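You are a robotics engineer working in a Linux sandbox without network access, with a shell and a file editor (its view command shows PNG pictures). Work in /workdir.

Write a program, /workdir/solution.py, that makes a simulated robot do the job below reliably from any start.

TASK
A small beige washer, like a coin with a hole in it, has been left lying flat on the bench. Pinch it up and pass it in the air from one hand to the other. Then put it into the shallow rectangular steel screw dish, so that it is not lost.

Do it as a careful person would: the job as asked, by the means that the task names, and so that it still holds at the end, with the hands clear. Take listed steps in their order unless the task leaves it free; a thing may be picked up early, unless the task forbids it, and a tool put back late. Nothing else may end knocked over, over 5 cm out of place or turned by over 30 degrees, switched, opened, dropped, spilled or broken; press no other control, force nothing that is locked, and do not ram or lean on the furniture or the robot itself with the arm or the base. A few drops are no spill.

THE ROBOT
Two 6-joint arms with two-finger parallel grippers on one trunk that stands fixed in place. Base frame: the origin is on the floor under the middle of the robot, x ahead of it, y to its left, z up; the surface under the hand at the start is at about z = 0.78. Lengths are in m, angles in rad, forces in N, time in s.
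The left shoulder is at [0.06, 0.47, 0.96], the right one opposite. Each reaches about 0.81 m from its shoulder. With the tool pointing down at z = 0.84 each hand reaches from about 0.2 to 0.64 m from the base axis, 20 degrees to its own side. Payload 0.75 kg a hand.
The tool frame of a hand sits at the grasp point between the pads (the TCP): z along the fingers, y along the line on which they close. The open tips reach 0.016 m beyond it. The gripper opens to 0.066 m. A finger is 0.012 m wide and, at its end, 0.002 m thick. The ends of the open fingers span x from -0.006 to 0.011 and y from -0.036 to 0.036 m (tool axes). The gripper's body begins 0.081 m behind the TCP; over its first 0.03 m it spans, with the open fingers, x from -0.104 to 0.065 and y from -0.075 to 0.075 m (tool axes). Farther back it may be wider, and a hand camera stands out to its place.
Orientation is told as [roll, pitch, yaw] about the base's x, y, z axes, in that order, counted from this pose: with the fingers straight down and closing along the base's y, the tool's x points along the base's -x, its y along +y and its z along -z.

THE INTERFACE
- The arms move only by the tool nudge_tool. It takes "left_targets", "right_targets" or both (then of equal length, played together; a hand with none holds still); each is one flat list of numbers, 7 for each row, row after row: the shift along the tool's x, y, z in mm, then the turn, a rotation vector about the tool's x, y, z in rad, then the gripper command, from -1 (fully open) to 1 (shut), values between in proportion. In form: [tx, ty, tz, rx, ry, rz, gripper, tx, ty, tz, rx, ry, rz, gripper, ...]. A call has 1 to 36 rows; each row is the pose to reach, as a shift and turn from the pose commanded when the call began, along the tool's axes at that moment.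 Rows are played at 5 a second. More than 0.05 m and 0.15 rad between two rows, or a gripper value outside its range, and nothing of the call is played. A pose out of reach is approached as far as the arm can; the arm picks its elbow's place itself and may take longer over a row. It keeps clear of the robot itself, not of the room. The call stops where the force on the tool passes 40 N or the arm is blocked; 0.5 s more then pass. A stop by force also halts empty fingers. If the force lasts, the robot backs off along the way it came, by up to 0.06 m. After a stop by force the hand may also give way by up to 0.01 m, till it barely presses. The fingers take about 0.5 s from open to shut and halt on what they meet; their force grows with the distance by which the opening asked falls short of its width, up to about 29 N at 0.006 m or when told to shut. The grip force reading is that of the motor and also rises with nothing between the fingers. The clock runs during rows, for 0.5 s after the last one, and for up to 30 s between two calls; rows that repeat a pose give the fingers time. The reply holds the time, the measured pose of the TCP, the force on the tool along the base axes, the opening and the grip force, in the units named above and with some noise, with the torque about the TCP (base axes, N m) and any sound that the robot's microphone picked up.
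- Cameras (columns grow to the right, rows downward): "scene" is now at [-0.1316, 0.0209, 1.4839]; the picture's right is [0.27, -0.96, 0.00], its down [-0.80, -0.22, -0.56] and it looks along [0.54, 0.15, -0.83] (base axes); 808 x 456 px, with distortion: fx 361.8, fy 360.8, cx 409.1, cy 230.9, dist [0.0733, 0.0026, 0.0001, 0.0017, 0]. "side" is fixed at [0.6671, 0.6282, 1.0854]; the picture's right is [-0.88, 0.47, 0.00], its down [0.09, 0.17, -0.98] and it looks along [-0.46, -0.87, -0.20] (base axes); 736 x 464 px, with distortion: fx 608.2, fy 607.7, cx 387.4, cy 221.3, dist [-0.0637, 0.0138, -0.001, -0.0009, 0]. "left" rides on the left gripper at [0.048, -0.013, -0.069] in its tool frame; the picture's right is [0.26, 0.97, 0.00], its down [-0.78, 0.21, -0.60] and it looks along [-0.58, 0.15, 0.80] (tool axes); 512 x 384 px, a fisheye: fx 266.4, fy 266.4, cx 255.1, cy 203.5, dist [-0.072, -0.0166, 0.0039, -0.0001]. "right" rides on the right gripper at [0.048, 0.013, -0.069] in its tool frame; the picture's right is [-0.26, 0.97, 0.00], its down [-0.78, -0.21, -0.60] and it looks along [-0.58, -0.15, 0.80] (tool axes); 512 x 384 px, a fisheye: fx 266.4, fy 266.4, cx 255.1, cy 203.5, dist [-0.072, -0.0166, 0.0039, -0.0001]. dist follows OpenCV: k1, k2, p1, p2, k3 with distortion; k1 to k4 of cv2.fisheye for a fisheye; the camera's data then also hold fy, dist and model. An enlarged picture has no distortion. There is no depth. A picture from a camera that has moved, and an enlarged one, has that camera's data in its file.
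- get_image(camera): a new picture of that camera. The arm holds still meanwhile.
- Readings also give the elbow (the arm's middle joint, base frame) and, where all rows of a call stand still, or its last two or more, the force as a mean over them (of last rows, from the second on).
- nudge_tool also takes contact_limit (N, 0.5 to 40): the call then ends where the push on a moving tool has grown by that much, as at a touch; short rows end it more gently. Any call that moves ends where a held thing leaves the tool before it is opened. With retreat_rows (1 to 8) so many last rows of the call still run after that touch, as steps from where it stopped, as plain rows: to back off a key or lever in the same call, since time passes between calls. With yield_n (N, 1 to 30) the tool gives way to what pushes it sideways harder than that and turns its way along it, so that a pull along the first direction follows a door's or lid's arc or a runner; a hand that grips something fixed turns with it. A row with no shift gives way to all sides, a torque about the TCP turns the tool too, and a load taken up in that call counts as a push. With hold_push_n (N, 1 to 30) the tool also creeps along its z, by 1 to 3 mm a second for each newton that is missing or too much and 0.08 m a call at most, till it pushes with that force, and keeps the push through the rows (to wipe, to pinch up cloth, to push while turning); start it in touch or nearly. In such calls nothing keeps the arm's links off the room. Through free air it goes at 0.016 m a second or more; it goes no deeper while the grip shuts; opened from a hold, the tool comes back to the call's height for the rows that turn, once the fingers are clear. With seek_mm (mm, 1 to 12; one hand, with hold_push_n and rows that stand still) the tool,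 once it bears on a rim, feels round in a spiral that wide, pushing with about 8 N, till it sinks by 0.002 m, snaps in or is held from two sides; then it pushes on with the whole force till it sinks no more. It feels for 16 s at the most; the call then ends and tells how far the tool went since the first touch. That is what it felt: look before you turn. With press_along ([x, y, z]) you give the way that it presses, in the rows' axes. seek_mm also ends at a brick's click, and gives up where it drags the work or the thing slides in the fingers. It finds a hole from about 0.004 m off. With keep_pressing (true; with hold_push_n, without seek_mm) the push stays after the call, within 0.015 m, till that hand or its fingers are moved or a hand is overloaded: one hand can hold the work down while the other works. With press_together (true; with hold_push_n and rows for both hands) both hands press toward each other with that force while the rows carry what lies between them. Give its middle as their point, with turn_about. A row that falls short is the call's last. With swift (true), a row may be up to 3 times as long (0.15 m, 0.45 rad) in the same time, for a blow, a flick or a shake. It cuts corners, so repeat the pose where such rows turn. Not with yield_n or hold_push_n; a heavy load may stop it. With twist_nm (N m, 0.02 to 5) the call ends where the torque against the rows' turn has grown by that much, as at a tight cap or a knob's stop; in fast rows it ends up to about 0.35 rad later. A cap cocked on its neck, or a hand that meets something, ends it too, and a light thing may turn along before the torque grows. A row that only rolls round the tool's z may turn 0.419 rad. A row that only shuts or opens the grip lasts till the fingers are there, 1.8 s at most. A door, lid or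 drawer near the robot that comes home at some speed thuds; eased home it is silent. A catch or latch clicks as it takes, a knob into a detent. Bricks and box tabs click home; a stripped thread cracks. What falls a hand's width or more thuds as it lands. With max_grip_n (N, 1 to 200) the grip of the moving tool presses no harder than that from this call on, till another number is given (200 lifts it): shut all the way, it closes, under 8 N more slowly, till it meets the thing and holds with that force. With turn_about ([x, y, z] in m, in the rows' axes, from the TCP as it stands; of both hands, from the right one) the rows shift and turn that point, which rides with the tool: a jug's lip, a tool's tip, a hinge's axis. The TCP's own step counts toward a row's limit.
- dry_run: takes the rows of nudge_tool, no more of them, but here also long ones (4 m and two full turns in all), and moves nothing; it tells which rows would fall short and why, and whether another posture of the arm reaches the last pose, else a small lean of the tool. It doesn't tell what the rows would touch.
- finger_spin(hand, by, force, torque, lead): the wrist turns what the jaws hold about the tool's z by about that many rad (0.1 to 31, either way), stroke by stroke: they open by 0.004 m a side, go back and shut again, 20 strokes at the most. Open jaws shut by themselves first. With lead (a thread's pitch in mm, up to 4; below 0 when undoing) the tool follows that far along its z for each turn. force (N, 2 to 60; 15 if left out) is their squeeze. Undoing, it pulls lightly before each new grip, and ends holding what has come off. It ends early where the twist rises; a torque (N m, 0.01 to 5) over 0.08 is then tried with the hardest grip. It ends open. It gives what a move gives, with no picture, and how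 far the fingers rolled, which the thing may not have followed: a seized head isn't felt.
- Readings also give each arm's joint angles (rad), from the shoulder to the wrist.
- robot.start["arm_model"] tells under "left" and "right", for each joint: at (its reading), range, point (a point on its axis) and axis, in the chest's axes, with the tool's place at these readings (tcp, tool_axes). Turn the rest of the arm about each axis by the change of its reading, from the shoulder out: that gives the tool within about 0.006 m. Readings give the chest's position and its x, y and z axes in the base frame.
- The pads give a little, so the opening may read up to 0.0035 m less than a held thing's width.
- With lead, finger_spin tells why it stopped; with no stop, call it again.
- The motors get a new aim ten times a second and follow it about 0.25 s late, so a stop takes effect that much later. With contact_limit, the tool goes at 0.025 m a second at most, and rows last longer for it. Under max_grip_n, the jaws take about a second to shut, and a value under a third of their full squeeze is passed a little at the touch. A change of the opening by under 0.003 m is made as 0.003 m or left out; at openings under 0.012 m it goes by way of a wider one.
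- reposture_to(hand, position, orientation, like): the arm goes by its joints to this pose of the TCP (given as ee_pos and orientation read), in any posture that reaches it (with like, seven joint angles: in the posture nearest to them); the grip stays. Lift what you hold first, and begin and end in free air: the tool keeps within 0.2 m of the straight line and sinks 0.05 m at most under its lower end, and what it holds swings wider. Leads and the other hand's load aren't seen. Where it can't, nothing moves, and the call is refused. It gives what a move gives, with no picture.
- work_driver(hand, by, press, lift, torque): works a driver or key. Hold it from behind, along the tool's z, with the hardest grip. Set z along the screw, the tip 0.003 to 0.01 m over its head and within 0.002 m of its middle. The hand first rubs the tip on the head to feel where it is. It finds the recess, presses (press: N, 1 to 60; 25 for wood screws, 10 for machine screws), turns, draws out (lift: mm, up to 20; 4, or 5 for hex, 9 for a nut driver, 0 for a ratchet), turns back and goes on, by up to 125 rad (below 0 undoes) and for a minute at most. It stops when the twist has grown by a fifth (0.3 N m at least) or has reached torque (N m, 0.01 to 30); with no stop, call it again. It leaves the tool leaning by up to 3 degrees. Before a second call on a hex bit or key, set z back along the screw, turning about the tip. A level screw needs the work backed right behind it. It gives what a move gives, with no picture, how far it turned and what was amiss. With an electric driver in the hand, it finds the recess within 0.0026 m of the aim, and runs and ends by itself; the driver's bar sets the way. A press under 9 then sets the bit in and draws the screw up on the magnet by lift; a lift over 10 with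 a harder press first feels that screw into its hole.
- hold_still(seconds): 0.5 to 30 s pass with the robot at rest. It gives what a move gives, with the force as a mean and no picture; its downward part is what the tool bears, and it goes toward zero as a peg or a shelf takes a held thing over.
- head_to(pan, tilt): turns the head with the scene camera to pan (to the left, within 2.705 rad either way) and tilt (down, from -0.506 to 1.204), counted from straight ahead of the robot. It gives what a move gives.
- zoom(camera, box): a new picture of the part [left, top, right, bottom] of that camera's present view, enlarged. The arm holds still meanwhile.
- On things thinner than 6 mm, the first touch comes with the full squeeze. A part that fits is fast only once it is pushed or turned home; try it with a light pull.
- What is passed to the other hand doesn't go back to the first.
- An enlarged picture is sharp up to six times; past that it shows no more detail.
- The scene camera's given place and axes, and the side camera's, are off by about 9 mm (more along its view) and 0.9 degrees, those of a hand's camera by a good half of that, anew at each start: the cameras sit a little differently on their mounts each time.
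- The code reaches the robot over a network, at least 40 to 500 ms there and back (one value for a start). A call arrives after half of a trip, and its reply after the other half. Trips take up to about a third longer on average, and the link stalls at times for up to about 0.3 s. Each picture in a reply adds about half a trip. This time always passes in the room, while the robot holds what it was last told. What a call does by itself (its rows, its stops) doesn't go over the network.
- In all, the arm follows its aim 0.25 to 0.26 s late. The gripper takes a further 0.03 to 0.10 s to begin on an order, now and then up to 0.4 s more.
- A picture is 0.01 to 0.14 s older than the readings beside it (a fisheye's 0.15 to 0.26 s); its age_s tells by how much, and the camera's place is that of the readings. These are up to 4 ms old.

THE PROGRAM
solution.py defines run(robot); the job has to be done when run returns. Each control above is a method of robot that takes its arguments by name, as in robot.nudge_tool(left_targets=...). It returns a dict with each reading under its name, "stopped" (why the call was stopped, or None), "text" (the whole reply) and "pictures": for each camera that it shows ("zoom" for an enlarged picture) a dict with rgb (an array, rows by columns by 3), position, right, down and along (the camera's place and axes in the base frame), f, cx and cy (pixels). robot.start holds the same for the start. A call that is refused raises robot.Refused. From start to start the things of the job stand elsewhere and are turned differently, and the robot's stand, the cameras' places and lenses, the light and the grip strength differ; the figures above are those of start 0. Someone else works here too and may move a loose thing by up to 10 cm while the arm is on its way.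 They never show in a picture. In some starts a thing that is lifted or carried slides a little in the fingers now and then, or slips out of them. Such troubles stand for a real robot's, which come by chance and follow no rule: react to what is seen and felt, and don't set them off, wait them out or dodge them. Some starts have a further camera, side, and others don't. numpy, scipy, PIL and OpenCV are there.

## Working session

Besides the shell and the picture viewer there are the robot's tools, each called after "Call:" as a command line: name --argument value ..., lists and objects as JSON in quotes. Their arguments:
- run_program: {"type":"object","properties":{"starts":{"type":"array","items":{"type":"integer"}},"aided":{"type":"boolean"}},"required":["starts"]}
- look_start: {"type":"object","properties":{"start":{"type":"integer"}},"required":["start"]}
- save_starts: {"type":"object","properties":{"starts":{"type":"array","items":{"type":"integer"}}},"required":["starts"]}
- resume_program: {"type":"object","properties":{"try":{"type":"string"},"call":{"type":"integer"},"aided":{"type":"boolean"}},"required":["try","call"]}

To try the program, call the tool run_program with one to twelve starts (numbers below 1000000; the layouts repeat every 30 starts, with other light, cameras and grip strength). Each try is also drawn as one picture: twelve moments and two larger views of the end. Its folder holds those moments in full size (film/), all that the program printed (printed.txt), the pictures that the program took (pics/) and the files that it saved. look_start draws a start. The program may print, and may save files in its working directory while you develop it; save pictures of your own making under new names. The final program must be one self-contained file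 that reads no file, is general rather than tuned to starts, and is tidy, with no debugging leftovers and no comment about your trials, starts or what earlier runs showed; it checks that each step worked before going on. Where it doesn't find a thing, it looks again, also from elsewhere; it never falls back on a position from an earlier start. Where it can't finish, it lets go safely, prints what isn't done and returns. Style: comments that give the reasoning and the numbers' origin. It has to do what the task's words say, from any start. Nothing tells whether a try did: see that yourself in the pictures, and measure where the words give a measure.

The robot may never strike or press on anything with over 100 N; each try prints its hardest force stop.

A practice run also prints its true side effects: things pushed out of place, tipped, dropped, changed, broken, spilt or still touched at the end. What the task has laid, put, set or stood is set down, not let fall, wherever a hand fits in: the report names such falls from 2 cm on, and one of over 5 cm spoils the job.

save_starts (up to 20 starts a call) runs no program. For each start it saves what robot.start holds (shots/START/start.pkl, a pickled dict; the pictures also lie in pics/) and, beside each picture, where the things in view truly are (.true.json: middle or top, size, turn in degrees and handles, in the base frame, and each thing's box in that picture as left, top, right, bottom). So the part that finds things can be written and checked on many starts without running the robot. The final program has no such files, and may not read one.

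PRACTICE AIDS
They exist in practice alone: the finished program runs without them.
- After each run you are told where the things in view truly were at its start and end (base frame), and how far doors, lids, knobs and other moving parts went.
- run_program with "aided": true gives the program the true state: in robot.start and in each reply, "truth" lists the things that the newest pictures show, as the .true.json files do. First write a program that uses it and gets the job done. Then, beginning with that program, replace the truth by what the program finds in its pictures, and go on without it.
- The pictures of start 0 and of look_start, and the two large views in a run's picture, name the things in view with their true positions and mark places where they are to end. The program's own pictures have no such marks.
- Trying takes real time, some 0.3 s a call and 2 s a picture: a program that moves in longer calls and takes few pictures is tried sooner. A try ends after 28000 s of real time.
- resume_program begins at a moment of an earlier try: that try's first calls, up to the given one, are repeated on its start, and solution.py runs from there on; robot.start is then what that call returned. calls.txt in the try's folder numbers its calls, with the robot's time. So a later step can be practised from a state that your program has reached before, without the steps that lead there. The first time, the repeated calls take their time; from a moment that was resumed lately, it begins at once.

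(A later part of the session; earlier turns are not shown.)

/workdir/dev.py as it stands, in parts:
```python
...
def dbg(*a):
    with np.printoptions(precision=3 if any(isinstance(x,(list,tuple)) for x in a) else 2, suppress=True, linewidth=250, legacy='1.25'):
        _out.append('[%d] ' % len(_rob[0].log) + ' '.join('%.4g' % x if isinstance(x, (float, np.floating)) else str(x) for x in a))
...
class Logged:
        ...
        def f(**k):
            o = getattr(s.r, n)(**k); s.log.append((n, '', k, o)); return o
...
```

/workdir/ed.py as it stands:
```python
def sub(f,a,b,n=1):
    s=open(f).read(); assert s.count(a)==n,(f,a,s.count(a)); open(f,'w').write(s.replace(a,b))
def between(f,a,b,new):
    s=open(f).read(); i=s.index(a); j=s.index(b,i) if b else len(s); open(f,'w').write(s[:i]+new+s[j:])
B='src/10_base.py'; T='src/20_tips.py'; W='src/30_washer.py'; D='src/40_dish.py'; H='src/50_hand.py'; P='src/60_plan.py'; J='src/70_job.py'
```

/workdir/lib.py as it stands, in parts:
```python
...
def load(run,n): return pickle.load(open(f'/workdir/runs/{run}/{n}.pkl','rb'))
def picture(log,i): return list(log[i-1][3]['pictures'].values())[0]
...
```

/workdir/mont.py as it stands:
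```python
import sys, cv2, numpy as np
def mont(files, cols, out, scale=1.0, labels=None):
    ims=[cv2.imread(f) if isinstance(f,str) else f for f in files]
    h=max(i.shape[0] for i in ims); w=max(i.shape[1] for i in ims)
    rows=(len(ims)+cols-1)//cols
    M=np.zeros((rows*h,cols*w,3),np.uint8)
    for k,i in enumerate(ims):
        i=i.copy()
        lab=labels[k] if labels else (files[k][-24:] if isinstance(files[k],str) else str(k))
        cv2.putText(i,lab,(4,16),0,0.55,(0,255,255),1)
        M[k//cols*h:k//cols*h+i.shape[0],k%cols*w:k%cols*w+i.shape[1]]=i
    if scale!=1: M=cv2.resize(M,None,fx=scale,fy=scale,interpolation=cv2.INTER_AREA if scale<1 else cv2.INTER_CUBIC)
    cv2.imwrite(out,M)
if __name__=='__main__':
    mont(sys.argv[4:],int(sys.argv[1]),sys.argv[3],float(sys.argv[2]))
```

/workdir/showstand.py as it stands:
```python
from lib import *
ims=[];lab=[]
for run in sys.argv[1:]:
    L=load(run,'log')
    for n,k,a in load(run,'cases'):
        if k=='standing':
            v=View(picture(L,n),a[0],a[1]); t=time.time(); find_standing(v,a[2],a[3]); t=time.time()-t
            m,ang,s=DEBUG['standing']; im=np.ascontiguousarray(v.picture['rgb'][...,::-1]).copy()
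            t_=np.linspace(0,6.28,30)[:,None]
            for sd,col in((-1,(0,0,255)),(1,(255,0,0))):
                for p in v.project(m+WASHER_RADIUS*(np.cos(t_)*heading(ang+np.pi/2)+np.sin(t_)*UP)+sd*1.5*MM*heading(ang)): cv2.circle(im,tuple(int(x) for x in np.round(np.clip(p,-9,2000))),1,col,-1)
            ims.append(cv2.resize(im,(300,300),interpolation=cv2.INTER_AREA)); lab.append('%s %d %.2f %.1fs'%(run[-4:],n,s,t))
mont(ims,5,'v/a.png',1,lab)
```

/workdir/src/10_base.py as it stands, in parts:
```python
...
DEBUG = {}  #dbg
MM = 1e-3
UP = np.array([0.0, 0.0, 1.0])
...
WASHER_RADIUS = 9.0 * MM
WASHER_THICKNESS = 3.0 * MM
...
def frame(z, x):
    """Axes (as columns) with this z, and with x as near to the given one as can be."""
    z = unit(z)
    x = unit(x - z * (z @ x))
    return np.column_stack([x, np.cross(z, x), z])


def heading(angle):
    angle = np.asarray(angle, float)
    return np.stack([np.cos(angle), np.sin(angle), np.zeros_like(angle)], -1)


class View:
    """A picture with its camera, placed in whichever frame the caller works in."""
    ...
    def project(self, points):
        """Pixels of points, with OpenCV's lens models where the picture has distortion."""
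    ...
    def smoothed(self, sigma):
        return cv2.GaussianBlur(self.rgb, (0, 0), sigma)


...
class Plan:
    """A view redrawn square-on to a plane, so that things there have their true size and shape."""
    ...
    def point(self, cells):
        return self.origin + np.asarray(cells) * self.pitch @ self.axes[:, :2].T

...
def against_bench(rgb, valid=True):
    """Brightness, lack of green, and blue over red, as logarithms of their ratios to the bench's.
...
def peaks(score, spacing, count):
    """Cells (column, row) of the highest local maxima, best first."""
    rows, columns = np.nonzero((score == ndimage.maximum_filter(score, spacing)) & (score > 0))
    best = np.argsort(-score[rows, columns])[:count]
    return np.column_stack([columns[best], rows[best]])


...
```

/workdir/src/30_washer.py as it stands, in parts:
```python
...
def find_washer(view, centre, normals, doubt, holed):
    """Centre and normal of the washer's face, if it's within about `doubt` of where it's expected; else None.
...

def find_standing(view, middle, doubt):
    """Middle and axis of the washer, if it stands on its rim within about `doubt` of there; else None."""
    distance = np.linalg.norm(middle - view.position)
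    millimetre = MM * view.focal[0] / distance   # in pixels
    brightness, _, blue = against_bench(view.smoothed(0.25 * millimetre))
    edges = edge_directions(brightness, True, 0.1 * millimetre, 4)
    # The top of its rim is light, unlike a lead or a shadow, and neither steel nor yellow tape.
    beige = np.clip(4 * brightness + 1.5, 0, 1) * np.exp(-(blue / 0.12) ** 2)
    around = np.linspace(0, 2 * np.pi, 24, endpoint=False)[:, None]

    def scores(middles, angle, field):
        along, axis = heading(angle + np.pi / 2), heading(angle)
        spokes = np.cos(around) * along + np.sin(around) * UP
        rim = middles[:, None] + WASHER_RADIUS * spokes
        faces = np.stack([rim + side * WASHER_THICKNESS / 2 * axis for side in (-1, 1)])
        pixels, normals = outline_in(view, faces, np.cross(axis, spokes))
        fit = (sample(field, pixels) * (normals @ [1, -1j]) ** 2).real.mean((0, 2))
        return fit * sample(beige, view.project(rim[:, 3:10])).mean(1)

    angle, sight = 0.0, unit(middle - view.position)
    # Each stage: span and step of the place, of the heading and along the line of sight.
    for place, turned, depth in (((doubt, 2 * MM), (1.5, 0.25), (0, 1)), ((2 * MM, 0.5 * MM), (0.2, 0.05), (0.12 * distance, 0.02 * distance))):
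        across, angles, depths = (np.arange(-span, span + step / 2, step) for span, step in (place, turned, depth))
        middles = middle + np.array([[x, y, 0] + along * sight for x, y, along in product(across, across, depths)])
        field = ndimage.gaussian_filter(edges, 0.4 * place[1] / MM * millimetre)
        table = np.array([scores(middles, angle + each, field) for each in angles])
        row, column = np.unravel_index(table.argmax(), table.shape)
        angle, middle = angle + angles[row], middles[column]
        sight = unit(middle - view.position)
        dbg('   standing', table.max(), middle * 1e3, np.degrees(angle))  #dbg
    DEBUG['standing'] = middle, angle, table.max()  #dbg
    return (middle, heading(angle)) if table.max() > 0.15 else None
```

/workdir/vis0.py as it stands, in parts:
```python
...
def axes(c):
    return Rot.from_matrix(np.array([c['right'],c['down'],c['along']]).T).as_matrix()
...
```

View /workdir/v/a.png

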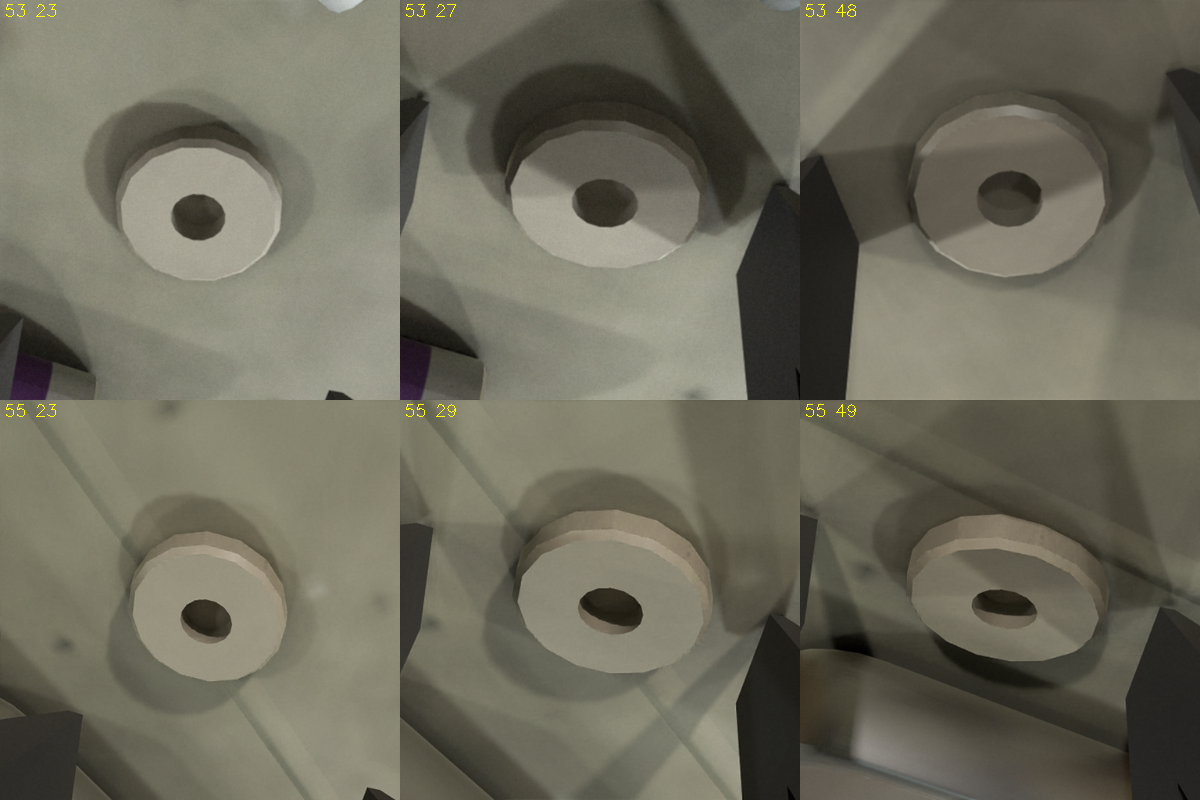

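```bash
cd /workdir; python3 - <<'E'
import glob,re,pickle,numpy as np
rows=[]
for d in sorted(glob.glob('runs/01[6-9]*')+glob.glob('runs/02*')):
    try: T=open(d+'/dbg.txt').read().split('\n')
    except: continue
    last=None
    for i,l in enumerate(T):
        if 'landed miss' in l: last=l
        if last and ('lifted' in l or 'shut on nothing' in l):
            n=int(re.match(r'\[(\d+)\]',last)[1])
            m=[float(x) for x in re.findall(r'miss \[([^\]]*)\]',last)[0].split()]
            lean=float(last.split('lean')[1]); roll=float(last.split('roll')[1].split()[0])
            held=next((t for t in T[i:i+40] if ' held ' in t),'') if 'lifted' in l else ''
            v=re.findall(r'\[([^\]]*)\]',held)[1:]
            rows.append((lean,d[5:],n,m,roll,l.split('] ')[1][:16],[ [round(float(x),1) for x in a.split(',')] for a in v[:3]])); last=None
for r in sorted(rows): 
    if r[0]!=0: print(*r)
print(len(rows), sum(r[0]==0 for r in rows), [r for r in rows if r[0]==0 and 'lifted' not in r[5]])
E
```

```text
-40.0 017_start43 40 [-0.67, -0.68, -0.05] 0.2803 lifted 0.0164 [[3.2, -0.1, -2.8], [-36.5, -0.9, -44.2], [0.4, -0.1, -0.8]]
-40.0 021_start25 28 [-0.03, 0.76, -0.46] 1.285 lifted 0.0164 [[3.8, 0.1, -2.5], [-36.6, 1.6, -44.0], [0.3, 0.1, -0.4]]
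-35.0 016_start24 69 [0.36, -0.04, 0.69] -0.3826 lifted 0.0191 [[2.8, -1.4, -3.0], [-32.9, 2.1, -46.9], [-0.3, -1.4, 0.2]]
-35.0 016_start29 60 [-0.17, -1.6, 0.89] -1.262 lifted 0.0196 [[4.5, -1.6, -4.1], [-33.1, -1.3, -46.7], [1.9, -1.6, -1.0]]
-30.0 018_start20 103 [0.19, -0.03, 0.05] 0.3516 lifted 0.0162 [[3.0, -0.1, -2.3], [-28.6, 0.4, -49.6], [-0.3, -0.1, 0.3]]
-30.0 019_start40 32 [-1.23, -0.1, 0.28] -0.6755 lifted 0.0163 [[2.8, 0.2, -2.5], [-28.2, -0.5, -49.9], [0.9, 0.2, -0.5]]
-30.0 025_start55 49 [-1.25, -1.74, 0.29] -0.2598 lifted 0.0162 [[0.3, 0.0, -1.4], [-27.7, 0.8, -50.1], [-1.7, 0.0, 0.7]]
-25.0 017_start38 29 [-0.3, 0.14, 0.34] 0.6621 lifted 0.0163 [[1.6, 0.1, -2.1], [-23.6, 0.9, -52.2], [-1.1, 0.1, 0.5]]
-25.0 021_start10 76 [-1.33, 0.6, 0.28] -0.7889 lifted 0.0167 [[1.7, 0.1, -1.9], [-24.1, 0.3, -52.0], [-0.0, 0.1, 0.2]]
-25.0 022_start8 29 [-0.94, 1.69, 0.26] 0.7232 lifted 0.0163 [[0.3, 0.0, -2.4], [-23.8, -2.6, -52.1], [-1.8, 0.0, -0.1]]
-25.0 022_start8 55 [0.23, 0.87, -0.04] 0.5726 lifted 0.0165 [[2.0, 0.0, -2.0], [-24.0, 0.3, -52.0], [-1.3, 0.0, 0.5]]
-25.0 023_start8 28 [-1.28, 0.28, 0.23] 0.3615 lifted 0.0163 [[0.9, 0.0, -2.1], [-23.5, -0.3, -52.3], [-0.9, 0.0, 0.0]]
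-20.0 018_start5 142 [0.87, -0.09, 0.62] 0.4489 SETBACK the fing []
-20.0 021_start4 40 [0.34, -0.13, 0.63] -0.5145 lifted 0.0164 [[3.1, -0.1, -3.5], [-18.9, -0.1, -54.1], [0.1, -0.1, -0.3]]
-20.0 022_start8 83 [-0.61, 0.75, 0.42] 0.4324 lifted 0.0163 [[3.0, 0.1, -3.0], [-19.5, 0.8, -53.9], [0.8, 0.1, -0.4]]
-20.0 023_start8 90 [-1.44, 0.46, 0.38] 0.306 lifted 0.0163 [[0.2, 0.1, -2.1], [-18.9, 0.4, -54.1], [-1.2, 0.1, 0.3]]
-20.0 025_start55 29 [-0.13, -1.07, 0.41] -0.7793 SETBACK the fing []
-15.0 017_start45 28 [-1.43, -0.54, 0.18] 1.167 lifted 0.0163 [[0.7, -0.0, -2.7], [-14.4, 0.6, -55.5], [-0.4, -0.0, -0.4]]
-15.0 020_start10 28 [0.14, 0.24, 0.91] 0.05568 lifted 0.0163 [[2.5, -0.2, -3.5], [-14.2, -0.3, -55.5], [0.2, -0.2, -0.1]]
-15.0 021_start10 32 [-1.09, -0.1, 0.92] 0.1785 lifted 0.0163 [[1.1, 0.0, -2.9], [-14.2, 0.0, -55.5], [-0.0, 0.0, 0.2]]
-15.0 025_start53 27 [-1.7, -1.09, 0.61] -0.5046 SETBACK the fing []
-10.0 016_start0 29 [-1.52, 0.64, 0.59] -0.8405 lifted 0.0163 [[0.4, -0.1, -3.4], [-9.1, -0.2, -56.6], [0.6, -0.1, -0.7]]
-10.0 016_start18 27 [-1.85, -0.5, 0.71] -0.1831 lifted 0.0165 [[-0.4, -0.1, -3.1], [-9.5, 0.0, -56.5], [0.0, -0.1, -0.3]]
-10.0 016_start20 25 [-0.23, 0.15, 0.62] 0.313 lifted 0.0166 [[1.2, -0.1, -3.2], [-9.7, 0.2, -56.5], [0.1, -0.1, -0.2]]
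-10.0 016_start24 37 [-0.73, -0.35, 0.87] 0.1143 lifted 0.0163 [[0.1, -0.1, -3.4], [-9.6, 0.6, -56.5], [-0.4, -0.1, -0.3]]
-10.0 017_start37 29 [-1.73, -0.19, 0.7] 0.4273 lifted 0.0165 [[-0.3, 0.2, -3.3], [-9.1, -0.4, -56.6], [0.1, 0.2, -0.5]]
-10.0 017_start39 27 [-2.02, -0.7, 0.57] -0.5023 lifted 0.0162 [[-0.8, -0.1, -2.9], [-10.0, -0.4, -56.4], [-0.2, -0.1, -0.3]]
-10.0 017_start48 25 [-0.42, -1.08, 0.8] -0.08369 lifted 0.0162 [[1.1, -0.0, -3.6], [-9.5, -0.1, -56.5], [0.1, -0.0, -0.5]]
-10.0 018_start2 33 [-1.49, -0.82, 0.86] 0.2225 lifted 0.0162 [[-0.1, -0.0, -3.1], [-9.5, -0.5, -56.5], [0.1, -0.0, -0.1]]
-10.0 018_start2 91 [-1.68, 0.07, 0.4] -0.8802 lifted 0.0162 [[-0.7, -0.0, -2.1], [-9.7, -0.7, -56.5], [-0.4, -0.0, 0.4]]
-10.0 019_start44 66 [0.8, 0.67, -0.8] 0.3269 lifted 0.0163 [[3.8, 0.2, -2.5], [-10.9, -0.1, -56.3], [1.5, 0.2, -0.8]]
-10.0 019_start50 28 [-1.41, -0.81, 0.7] -0.4686 lifted 0.0162 [[0.2, -0.0, -3.1], [-9.0, -0.4, -56.6], [0.2, -0.0, -0.2]]
-10.0 019_start62 25 [-1.87, 0.3, 1.14] -0.1293 lifted 0.0164 [[-0.5, -0.1, -3.3], [-9.6, 0.4, -56.5], [0.1, -0.1, -0.1]]
-10.0 020_start4 37 [-1.46, 0.25, 0.49] 0.1449 lifted 0.0164 [[0.2, 0.1, -3.0], [-10.0, 0.3, -56.4], [0.3, 0.1, -0.3]]
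-10.0 022_start0 72 [0.1, 0.32, 0.76] 0.1959 lifted 0.0162 [[1.1, -0.1, -3.3], [-10.0, -0.0, -56.4], [-0.3, -0.1, -0.1]]
-10.0 023_start8 63 [-1.14, -0.25, 0.64] -0.1448 lifted 0.0163 [[0.4, 0.0, -3.4], [-9.8, -0.0, -56.5], [0.2, 0.0, -0.6]]
-5.0 016_start26 33 [-1.61, -0.11, 0.73] -0.05566 lifted 0.0165 [[-1.2, 0.0, -3.5], [-4.0, -0.2, -57.2], [0.3, 0.0, -0.3]]
-5.0 019_start34 25 [0.17, 0.17, 1.17] 0.2998 lifted 0.0162 [[0.2, -0.2, -3.7], [-4.9, 0.1, -57.1], [0.1, -0.2, 0.1]]
-5.0 019_start35 29 [-0.62, 0.8, 0.78] 0.674 lifted 0.0165 [[-0.6, 0.0, -3.2], [-5.0, 0.9, -57.1], [0.1, 0.0, 0.1]]
-5.0 019_start36 28 [-0.79, 0.31, 0.66] -0.0574 lifted 0.0163 [[-0.9, -0.0, -3.5], [-4.8, 0.1, -57.1], [-0.0, -0.0, -0.3]]
-5.0 021_start25 50 [-0.48, 0.28, 0.48] -0.2132 lifted 0.0164 [[-0.4, -0.1, -3.5], [-5.7, -0.3, -57.0], [0.1, -0.1, -0.5]]
-5.0 022_start0 45 [-1.35, -0.53, 0.74] -0.9721 lifted 0.0163 [[-1.4, -0.0, -3.5], [-4.3, -0.1, -57.1], [0.0, -0.0, -0.3]]
-5.0 023_start0 29 [0.11, -0.46, 0.94] -0.2611 lifted 0.0163 [[-0.2, -0.1, -3.8], [-4.2, -0.2, -57.1], [-0.2, -0.1, -0.3]]
-5.0 024_start0 28 [-1.13, 0.15, 0.87] 0.3868 lifted 0.0163 [[-1.2, -0.0, -3.6], [-4.6, -0.0, -57.1], [-0.0, -0.0, -0.3]]
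-5.0 025_start54 29 [-2.01, 0.31, 1.14] 0.3859 lifted 0.0163 [[-1.8, -0.1, -4.6], [-4.3, 0.1, -57.1], [0.2, -0.1, -1.0]]
5.0 017_start31 25 [0.1, 0.14, 0.87] -0.18 lifted 0.0162 [[0.5, 0.2, -3.5], [6.1, -0.2, -57.0], [0.3, 0.2, -0.1]]
5.0 019_start44 40 [-0.79, 1.16, 1.06] -0.5927 lifted 0.0163 [[-1.4, 0.2, -4.2], [4.2, 0.1, -57.1], [-0.6, 0.2, -0.6]]
10.0 017_start32 27 [1.79, 0.82, 0.71] 1.274 lifted 0.0163 [[0.4, 0.2, -2.9], [9.6, 1.1, -56.5], [-0.0, 0.2, -0.0]]
10.0 017_start58 38 [-1.27, 0.3, 0.82] 0.2558 lifted 0.0166 [[-2.6, 0.1, -3.9], [10.9, -0.4, -56.2], [-0.1, 0.1, -0.4]]
10.0 019_start47 25 [-1.08, 0.31, 1.1] -0.07146 lifted 0.0163 [[-2.5, 0.1, -3.5], [9.9, 0.1, -56.4], [-0.2, 0.1, 0.2]]
15.0 019_start49 27 [0.06, -0.21, 0.86] -1.153 lifted 0.0163 [[-2.0, 0.1, -3.5], [15.9, 0.5, -55.1], [0.2, 0.1, -0.3]]
20.0 022_start12 33 [-1.68, 0.12, 0.4] 1.153 lifted 0.0161 [[-5.1, 0.0, -3.3], [20.4, 1.0, -53.5], [-0.7, 0.0, 0.1]]
20.0 023_start12 26 [-0.66, -0.86, 0.6] -0.02107 lifted 0.0163 [[-3.7, 0.1, -3.5], [19.9, 1.4, -53.7], [-0.4, 0.1, -0.3]]
20.0 024_start12 28 [-1.26, -0.23, 0.63] 0.6946 lifted 0.0163 [[-4.4, 0.0, -3.6], [19.8, 0.3, -53.8], [-0.5, 0.0, -0.2]]
25.0 018_start13 34 [1.01, 0.66, 0.76] 0.03161 lifted 0.0162 [[-1.9, -0.1, -2.4], [24.1, 0.2, -52.0], [-0.1, -0.1, 0.4]]
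25.0 019_start42 26 [-0.95, -0.71, -0.79] -4.074 lifted 0.0164 [[-4.5, 0.1, -2.6], [20.8, -5.4, -53.1], [0.0, 0.1, -0.5]]
30.0 018_start16 27 [0.37, 0.23, 1.03] 0.8754 lifted 0.0165 [[-2.2, 0.2, -3.1], [28.2, 0.3, -49.9], [0.1, 0.2, -0.0]]
30.0 018_start7 29 [-0.96, 0.89, 0.22] -0.8282 lifted 0.0164 [[-3.6, -0.0, -2.9], [28.6, -1.2, -49.6], [0.3, -0.0, 0.1]]
74 16 []
```

```bash
cd /workdir; python3 - <<'E'
from lib import *
ims=[];lab=[]
for run in ('024_start0','024_start12'):
    L=load(run,'log')
    for n,k,a in load(run,'cases'):
        if k=='standing' and n in (46,48,131,133,135,172):
            v=View(picture(L,n),a[0],a[1]); d=np.linalg.norm(a[2]-v.position); mm=MM*v.focal[0]/d
            print(run,n,v.size,d,mm,a[3])
            b,t,bl=against_bench(v.smoothed(0.4*mm))
            ims.append(cv2.resize(np.ascontiguousarray(v.picture['rgb'][...,::-1]),(300,300),interpolation=cv2.INTER_AREA)); lab.append(f'{run[-2:]} {n}')
            ims.append(cv2.cvtColor(cv2.resize(np.uint8(np.clip(128+t*2500,0,255)),(300,300),interpolation=cv2.INTER_AREA),cv2.COLOR_GRAY2BGR)); lab.append('')
mont(ims,4,'v/a.png',1,lab)
E
```

```text
024_start0 46 [512 512] 0.19436741560112927 2.9037788986104154 0.045
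024_start0 48 [512 512] 0.1461030665081651 5.374972741972618 0.02
024_start12 46 [512 512] 0.2007762262326405 3.1667095847458304 0.045
024_start12 48 [512 512] 0.1642938591074773 5.7604100673104695 0.02
024_start12 131 [512 512] 0.2009453799868396 3.2028603993888836 0.045
024_start12 133 [512 512] 0.1657832953556816 6.080226586384203 0.02
024_start12 135 [512 512] 0.1267476990948085 8.785958308931638 0.01
024_start12 172 [512 512] 0.19831122529731782 3.134467043245117 0.045
```

View /workdir/v/a.png

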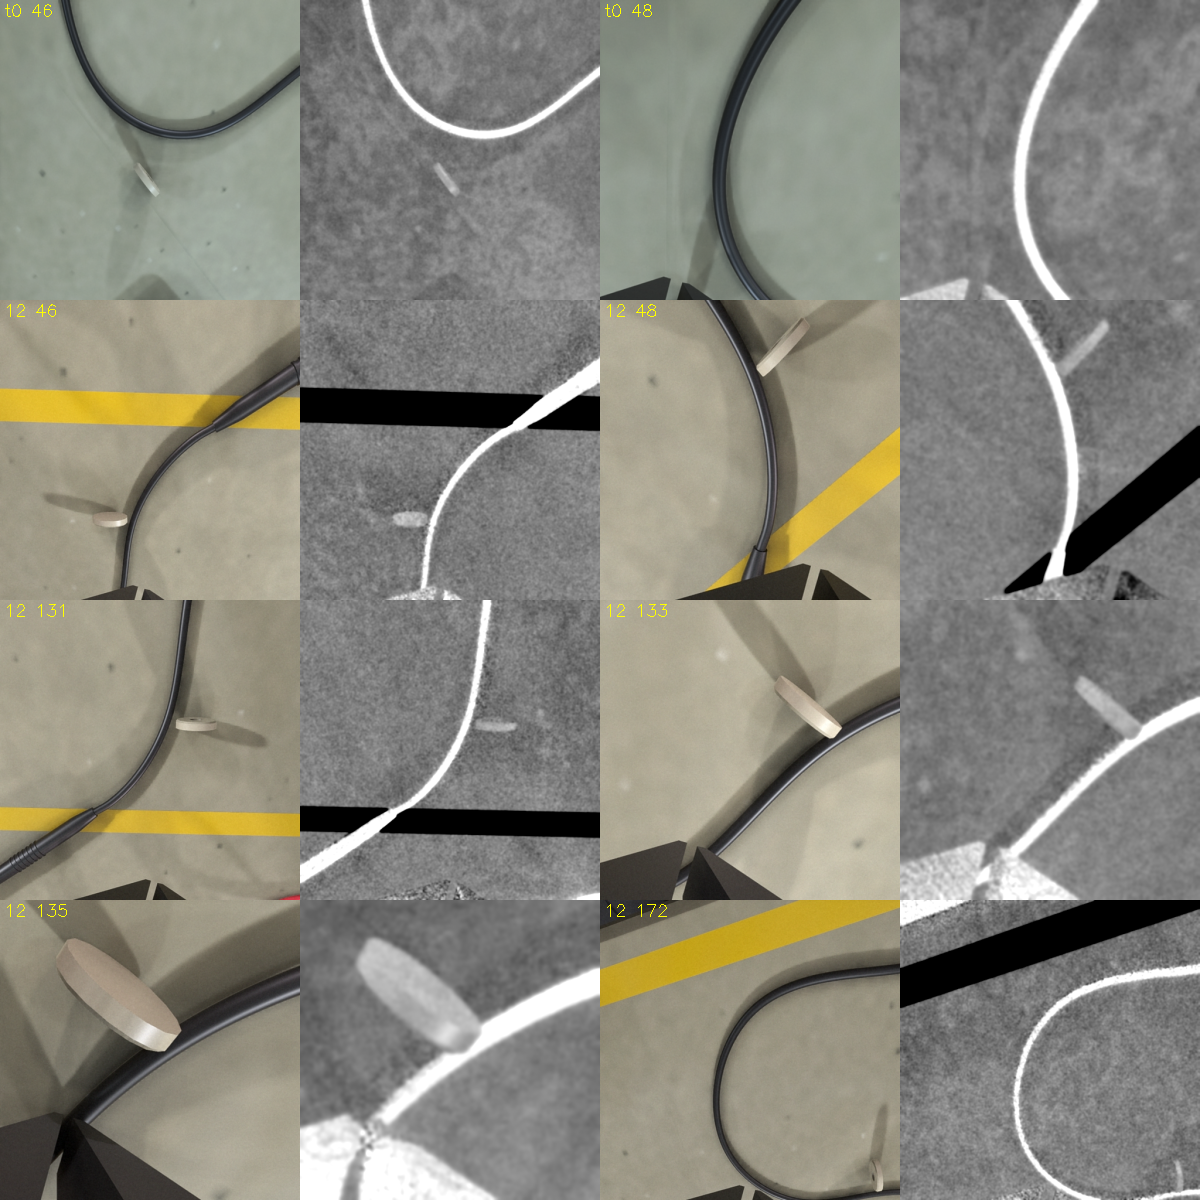

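```bash
cd /workdir; cat > t_blob.py <<'E'
from lib import *
def blob(view, middle, doubt, show=None):
    plan = Plan(view, middle, frame(middle - view.position, view.axes[:, 0]), WASHER_RADIUS + 6*MM + doubt, 0.25 * MM)
    brightness, tint, blue = against_bench(cv2.GaussianBlur(plan.rgb,(0,0),1.6), plan.valid)
    beige = (tint > TH) & (tint < 0.06) & (brightness > -0.7) & plan.valid
    mask = cv2.morphologyEx(np.uint8(beige), cv2.MORPH_OPEN, cv2.getStructuringElement(cv2.MORPH_ELLIPSE, (8, 8)))
    labels, count = ndimage.label(mask)
    out=[]
    for k in range(1,count+1):
        cells=np.argwhere(labels==k)[:,::-1]
        if len(cells)<300: continue
        c=cells.mean(0); d=np.linalg.svd(cells-c,full_matrices=False)[2]
        L,W=np.ptp((cells-c)@d.T,axis=0)*0.25
        out.append((L,W,len(cells)/16/(L*W),tint[labels==k].mean(),blue[labels==k].mean(),brightness[labels==k].mean(),plan.point(c)))
    if show is not None:
        im=np.uint8(np.clip(plan.rgb[...,::-1],0,255)).copy(); cv2.drawContours(im,cv2.findContours(mask,cv2.RETR_LIST,cv2.CHAIN_APPROX_NONE)[0],-1,(0,0,255),1)
        show.append(cv2.resize(im,(240,240),interpolation=cv2.INTER_AREA))
    return out
TH=float(sys.argv[1])
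ims=[];lab=[]
for run in ('024_start0','024_start12'):
    L=load(run,'log')
    for n,k,a in load(run,'cases'):
        if k=='standing':
            v=View(picture(L,n),a[0],a[1])
            print(run,n,[np.round(np.array(o[:6])*[1,1,1,1000,100,1],1).tolist() for o in blob(v,a[2],a[3],ims) if 12<o[0]<26]); lab.append(f'{run[-2:]} {n}')
for d in sorted(glob.glob('runs/019*')+glob.glob('runs/025*')):
    run=d[5:]; L=load(run,'log')
    for n,k,a in load(run,'cases'):
        if k=='washer' and abs(a[4]-0.045)<1e-4:
            v=View(picture(L,n),a[0],a[1])
            print(run,n,[np.round(np.array(o[:6])*[1,1,1,1000,100,1],1).tolist() for o in blob(v,a[2],a[4],ims) if 12<o[0]<26]); lab.append(f'{run[-2:]} {n}'); break
mont(ims[:30],6,'v/a.png',1,lab)
E
python3 t_blob.py 0.012
```

```text
024_start0 46 [[15.9, 4.0, 0.8, 17.6, -0.8, 0.1]]
024_start0 48 []
024_start0 50 []
024_start12 46 [[16.3, 7.1, 0.8, 21.5, -3.3, -0.0]]
024_start12 48 [[15.0, 2.7, 0.9, 18.6, -1.1, 0.0]]
024_start12 50 []
024_start12 131 [[14.5, 2.8, 0.9, 18.0, 0.3, 0.1]]
024_start12 133 [[18.5, 4.3, 0.9, 19.5, -1.9, 0.0]]
024_start12 135 [[25.7, 8.8, 0.9, 21.8, -4.3, 0.0]]
024_start12 150 [[17.7, 2.6, 0.9, 34.9, 7.7, 0.1], [13.0, 6.7, 0.6, 31.1, 5.8, 0.2], [23.6, 23.3, 0.6, 41.7, 4.8, 0.0]]
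024_start12 152 []
024_start12 154 [[15.8, 5.1, 0.6, 16.4, -7.7, -0.1]]
024_start12 172 []
024_start12 174 []
024_start12 176 []
024_start12 191 [[17.2, 5.0, 0.6, 29.8, 5.4, 0.2], [17.8, 2.7, 0.9, 30.6, 7.6, 0.1], [20.0, 16.2, 0.5, 40.5, 8.1, 0.1]]
024_start12 193 [[17.8, 2.6, 0.9, 29.4, 4.8, 0.1]]
024_start12 195 []
019_start34 19 [[16.8, 16.6, 0.7, 17.7, 0.0, 0.0], [14.3, 7.0, 0.7, 40.1, 12.6, 0.2]]
019_start35 19 [[18.4, 17.0, 0.7, 23.6, 1.2, 0.1]]
019_start36 19 [[16.9, 14.7, 0.6, 16.7, -0.1, 0.1]]
019_start40 22 [[17.6, 12.0, 0.7, 16.6, 0.3, 0.1]]
019_start41 19 [[16.6, 15.2, 0.7, 14.5, 0.2, 0.1]]
019_start42 19 [[20.3, 5.5, 0.9, 34.3, 0.3, -0.1], [17.1, 15.9, 0.7, 16.0, 0.1, 0.1], [18.9, 7.5, 0.6, 36.4, 9.7, -0.7]]
019_start44 19 [[18.6, 17.3, 0.7, 17.5, 0.5, 0.0]]
019_start46 19 [[17.7, 17.2, 0.7, 20.3, 1.1, 0.1], [15.9, 7.7, 0.8, 35.6, 11.9, 0.1]]
019_start47 19 [[16.8, 6.6, 0.8, 37.7, -1.8, -0.2], [17.8, 17.1, 0.7, 18.8, 0.2, 0.1]]
019_start49 19 [[20.7, 6.1, 0.8, 37.0, 0.4, -0.2], [17.7, 17.2, 0.7, 20.8, 1.1, 0.1]]
019_start50 19 []
019_start62 19 [[16.6, 9.0, 0.8, 33.6, 11.1, 0.1], [17.6, 17.3, 0.7, 17.9, -0.1, 0.1]]
025_start51 19 [[17.0, 16.6, 0.7, 18.3, 0.7, 0.1]]
025_start52 19 [[17.6, 15.5, 0.7, 16.7, 0.5, 0.1]]
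025_start53 19 [[15.5, 6.9, 0.8, 32.8, 11.1, 0.2], [16.0, 14.0, 0.6, 15.2, 0.1, 0.1], [12.9, 6.8, 0.8, 31.9, 9.0, 0.1]]
025_start54 19 [[15.6, 8.5, 0.8, 38.0, 12.3, 0.0], [17.4, 17.0, 0.7, 22.4, 1.1, 0.1]]
025_start55 19 [[17.8, 16.7, 0.6, 16.8, -0.5, 0.1]]
025_start56 19 [[13.9, 7.6, 0.6, 14.7, -0.6, 0.1]]
```

View /workdir/v/a.png

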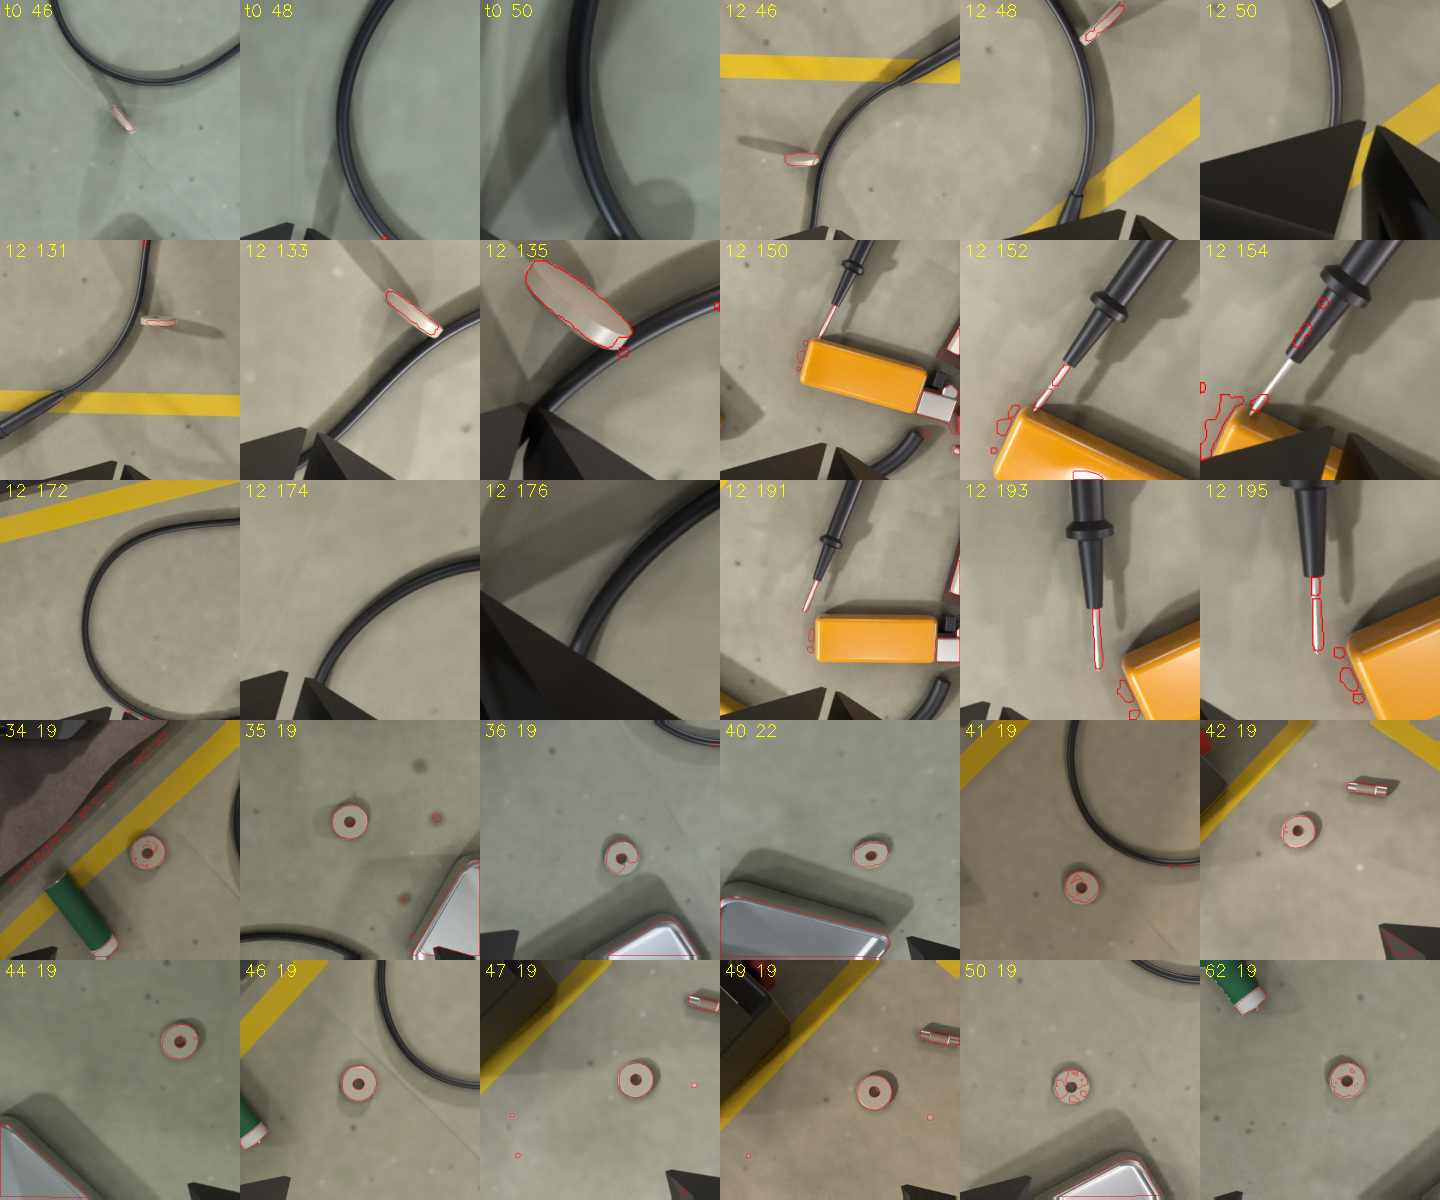

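```bash
cd /workdir; python3 - <<'E'
from ed import *
s=open(W).read()
i=s.index('def find_standing')
s=s[:i]+'''def find_standing(view, middle, doubt):
    """Middle and axis of the washer, if it stands on its rim within about `doubt` of there; else None.

    Its faces may be hidden, so it is told by its outline, filled with the tint that it has in light and shadow.
    """
    rim = WASHER_RADIUS * heading(np.arange(24) * np.pi / 12)
    corners = np.r_[rim + WASHER_THICKNESS / 2 * UP, rim - WASHER_THICKNESS / 2 * UP]
    for half_size in (WASHER_RADIUS + 6 * MM + doubt, 25 * MM):   # the second time with the true line of sight
        plan, sight = Plan(view, middle, np.eye(3), half_size, 0.5 * MM), middle - view.position
        brightness, tint, blue = against_bench(cv2.GaussianBlur(plan.rgb, (0, 0), 0.8), plan.valid)
        # Its tint is 0.015 to 0.025. Leads are darker; steel and the fuse's caps are bluer.
        beige = np.interp(tint, [0, 0.016, 0.028, 0.04], [0, 1, 1, 0]) * (brightness > -0.7) * (blue < 0.03) * plan.valid
        best = (-1,)
        for axis in heading(np.arange(24) * np.pi / 24):
            points = corners @ frame(axis, UP).T
            outline = cv2.convexHull(np.int32((points - points[:, 2:] * sight / sight[2])[:, :2] / plan.pitch + 40.5))
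            inside = cv2.fillConvexPoly(np.zeros((81, 81)), outline, 1)
            around = cv2.dilate(inside, np.ones((9, 9))) - inside
            score = fftconvolve(beige, inside / inside.sum() - around / around.sum(), "same")
            if score.max() > best[0]:
                best = score.max(), plan.point(peaks(score, 9, 1)[0]), axis
        middle = best[1]
    dbg('   standing', best[0], middle * 1e3, best[2])  #dbg
    DEBUG['standing'] = middle, np.arctan2(best[2][1], best[2][0]), best[0]  #dbg
    return best[1:] if best[0] > 0.4 else None
'''
open(W,'w').write(s)
E
python3 showstand.py 024_start0 024_start12
cat > t_neg.py <<'E'
from lib import *
for d in sorted(glob.glob('runs/019*')+glob.glob('runs/025*')):
    run=d[5:]; L=load(run,'log')
    for n,k,a in load(run,'cases'):
        if k=='washer' and abs(a[4]-0.045)<1e-4:
            v=View(picture(L,n),a[0],a[1]); find_standing(v,a[2]+6*MM*UP,a[4]); f=find_washer(v,a[2],a[3],a[4],a[5])
            m,_,s=DEBUG['standing']
            print(run,n,round(s,2),f and np.round(np.linalg.norm(v.project(m)-v.project(f[0])))); break
E
python3 t_neg.py
```

```text
019_start34 19 0.47 16.0
019_start35 19 0.46 21.0
019_start36 19 0.47 18.0
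019_start40 22 0.73 2.0
019_start41 19 0.47 16.0
019_start42 19 0.44 17.0
019_start44 19 0.52 17.0
019_start46 19 0.49 19.0
019_start47 19 0.42 20.0
019_start49 19 0.44 19.0
019_start50 19 0.46 18.0
019_start62 19 0.44 16.0
025_start51 19 0.48 17.0
025_start52 19 0.47 17.0
025_start53 19 0.47 3.0
025_start54 19 0.49 16.0
025_start55 19 0.46 24.0
025_start56 19 0.45 20.0
```

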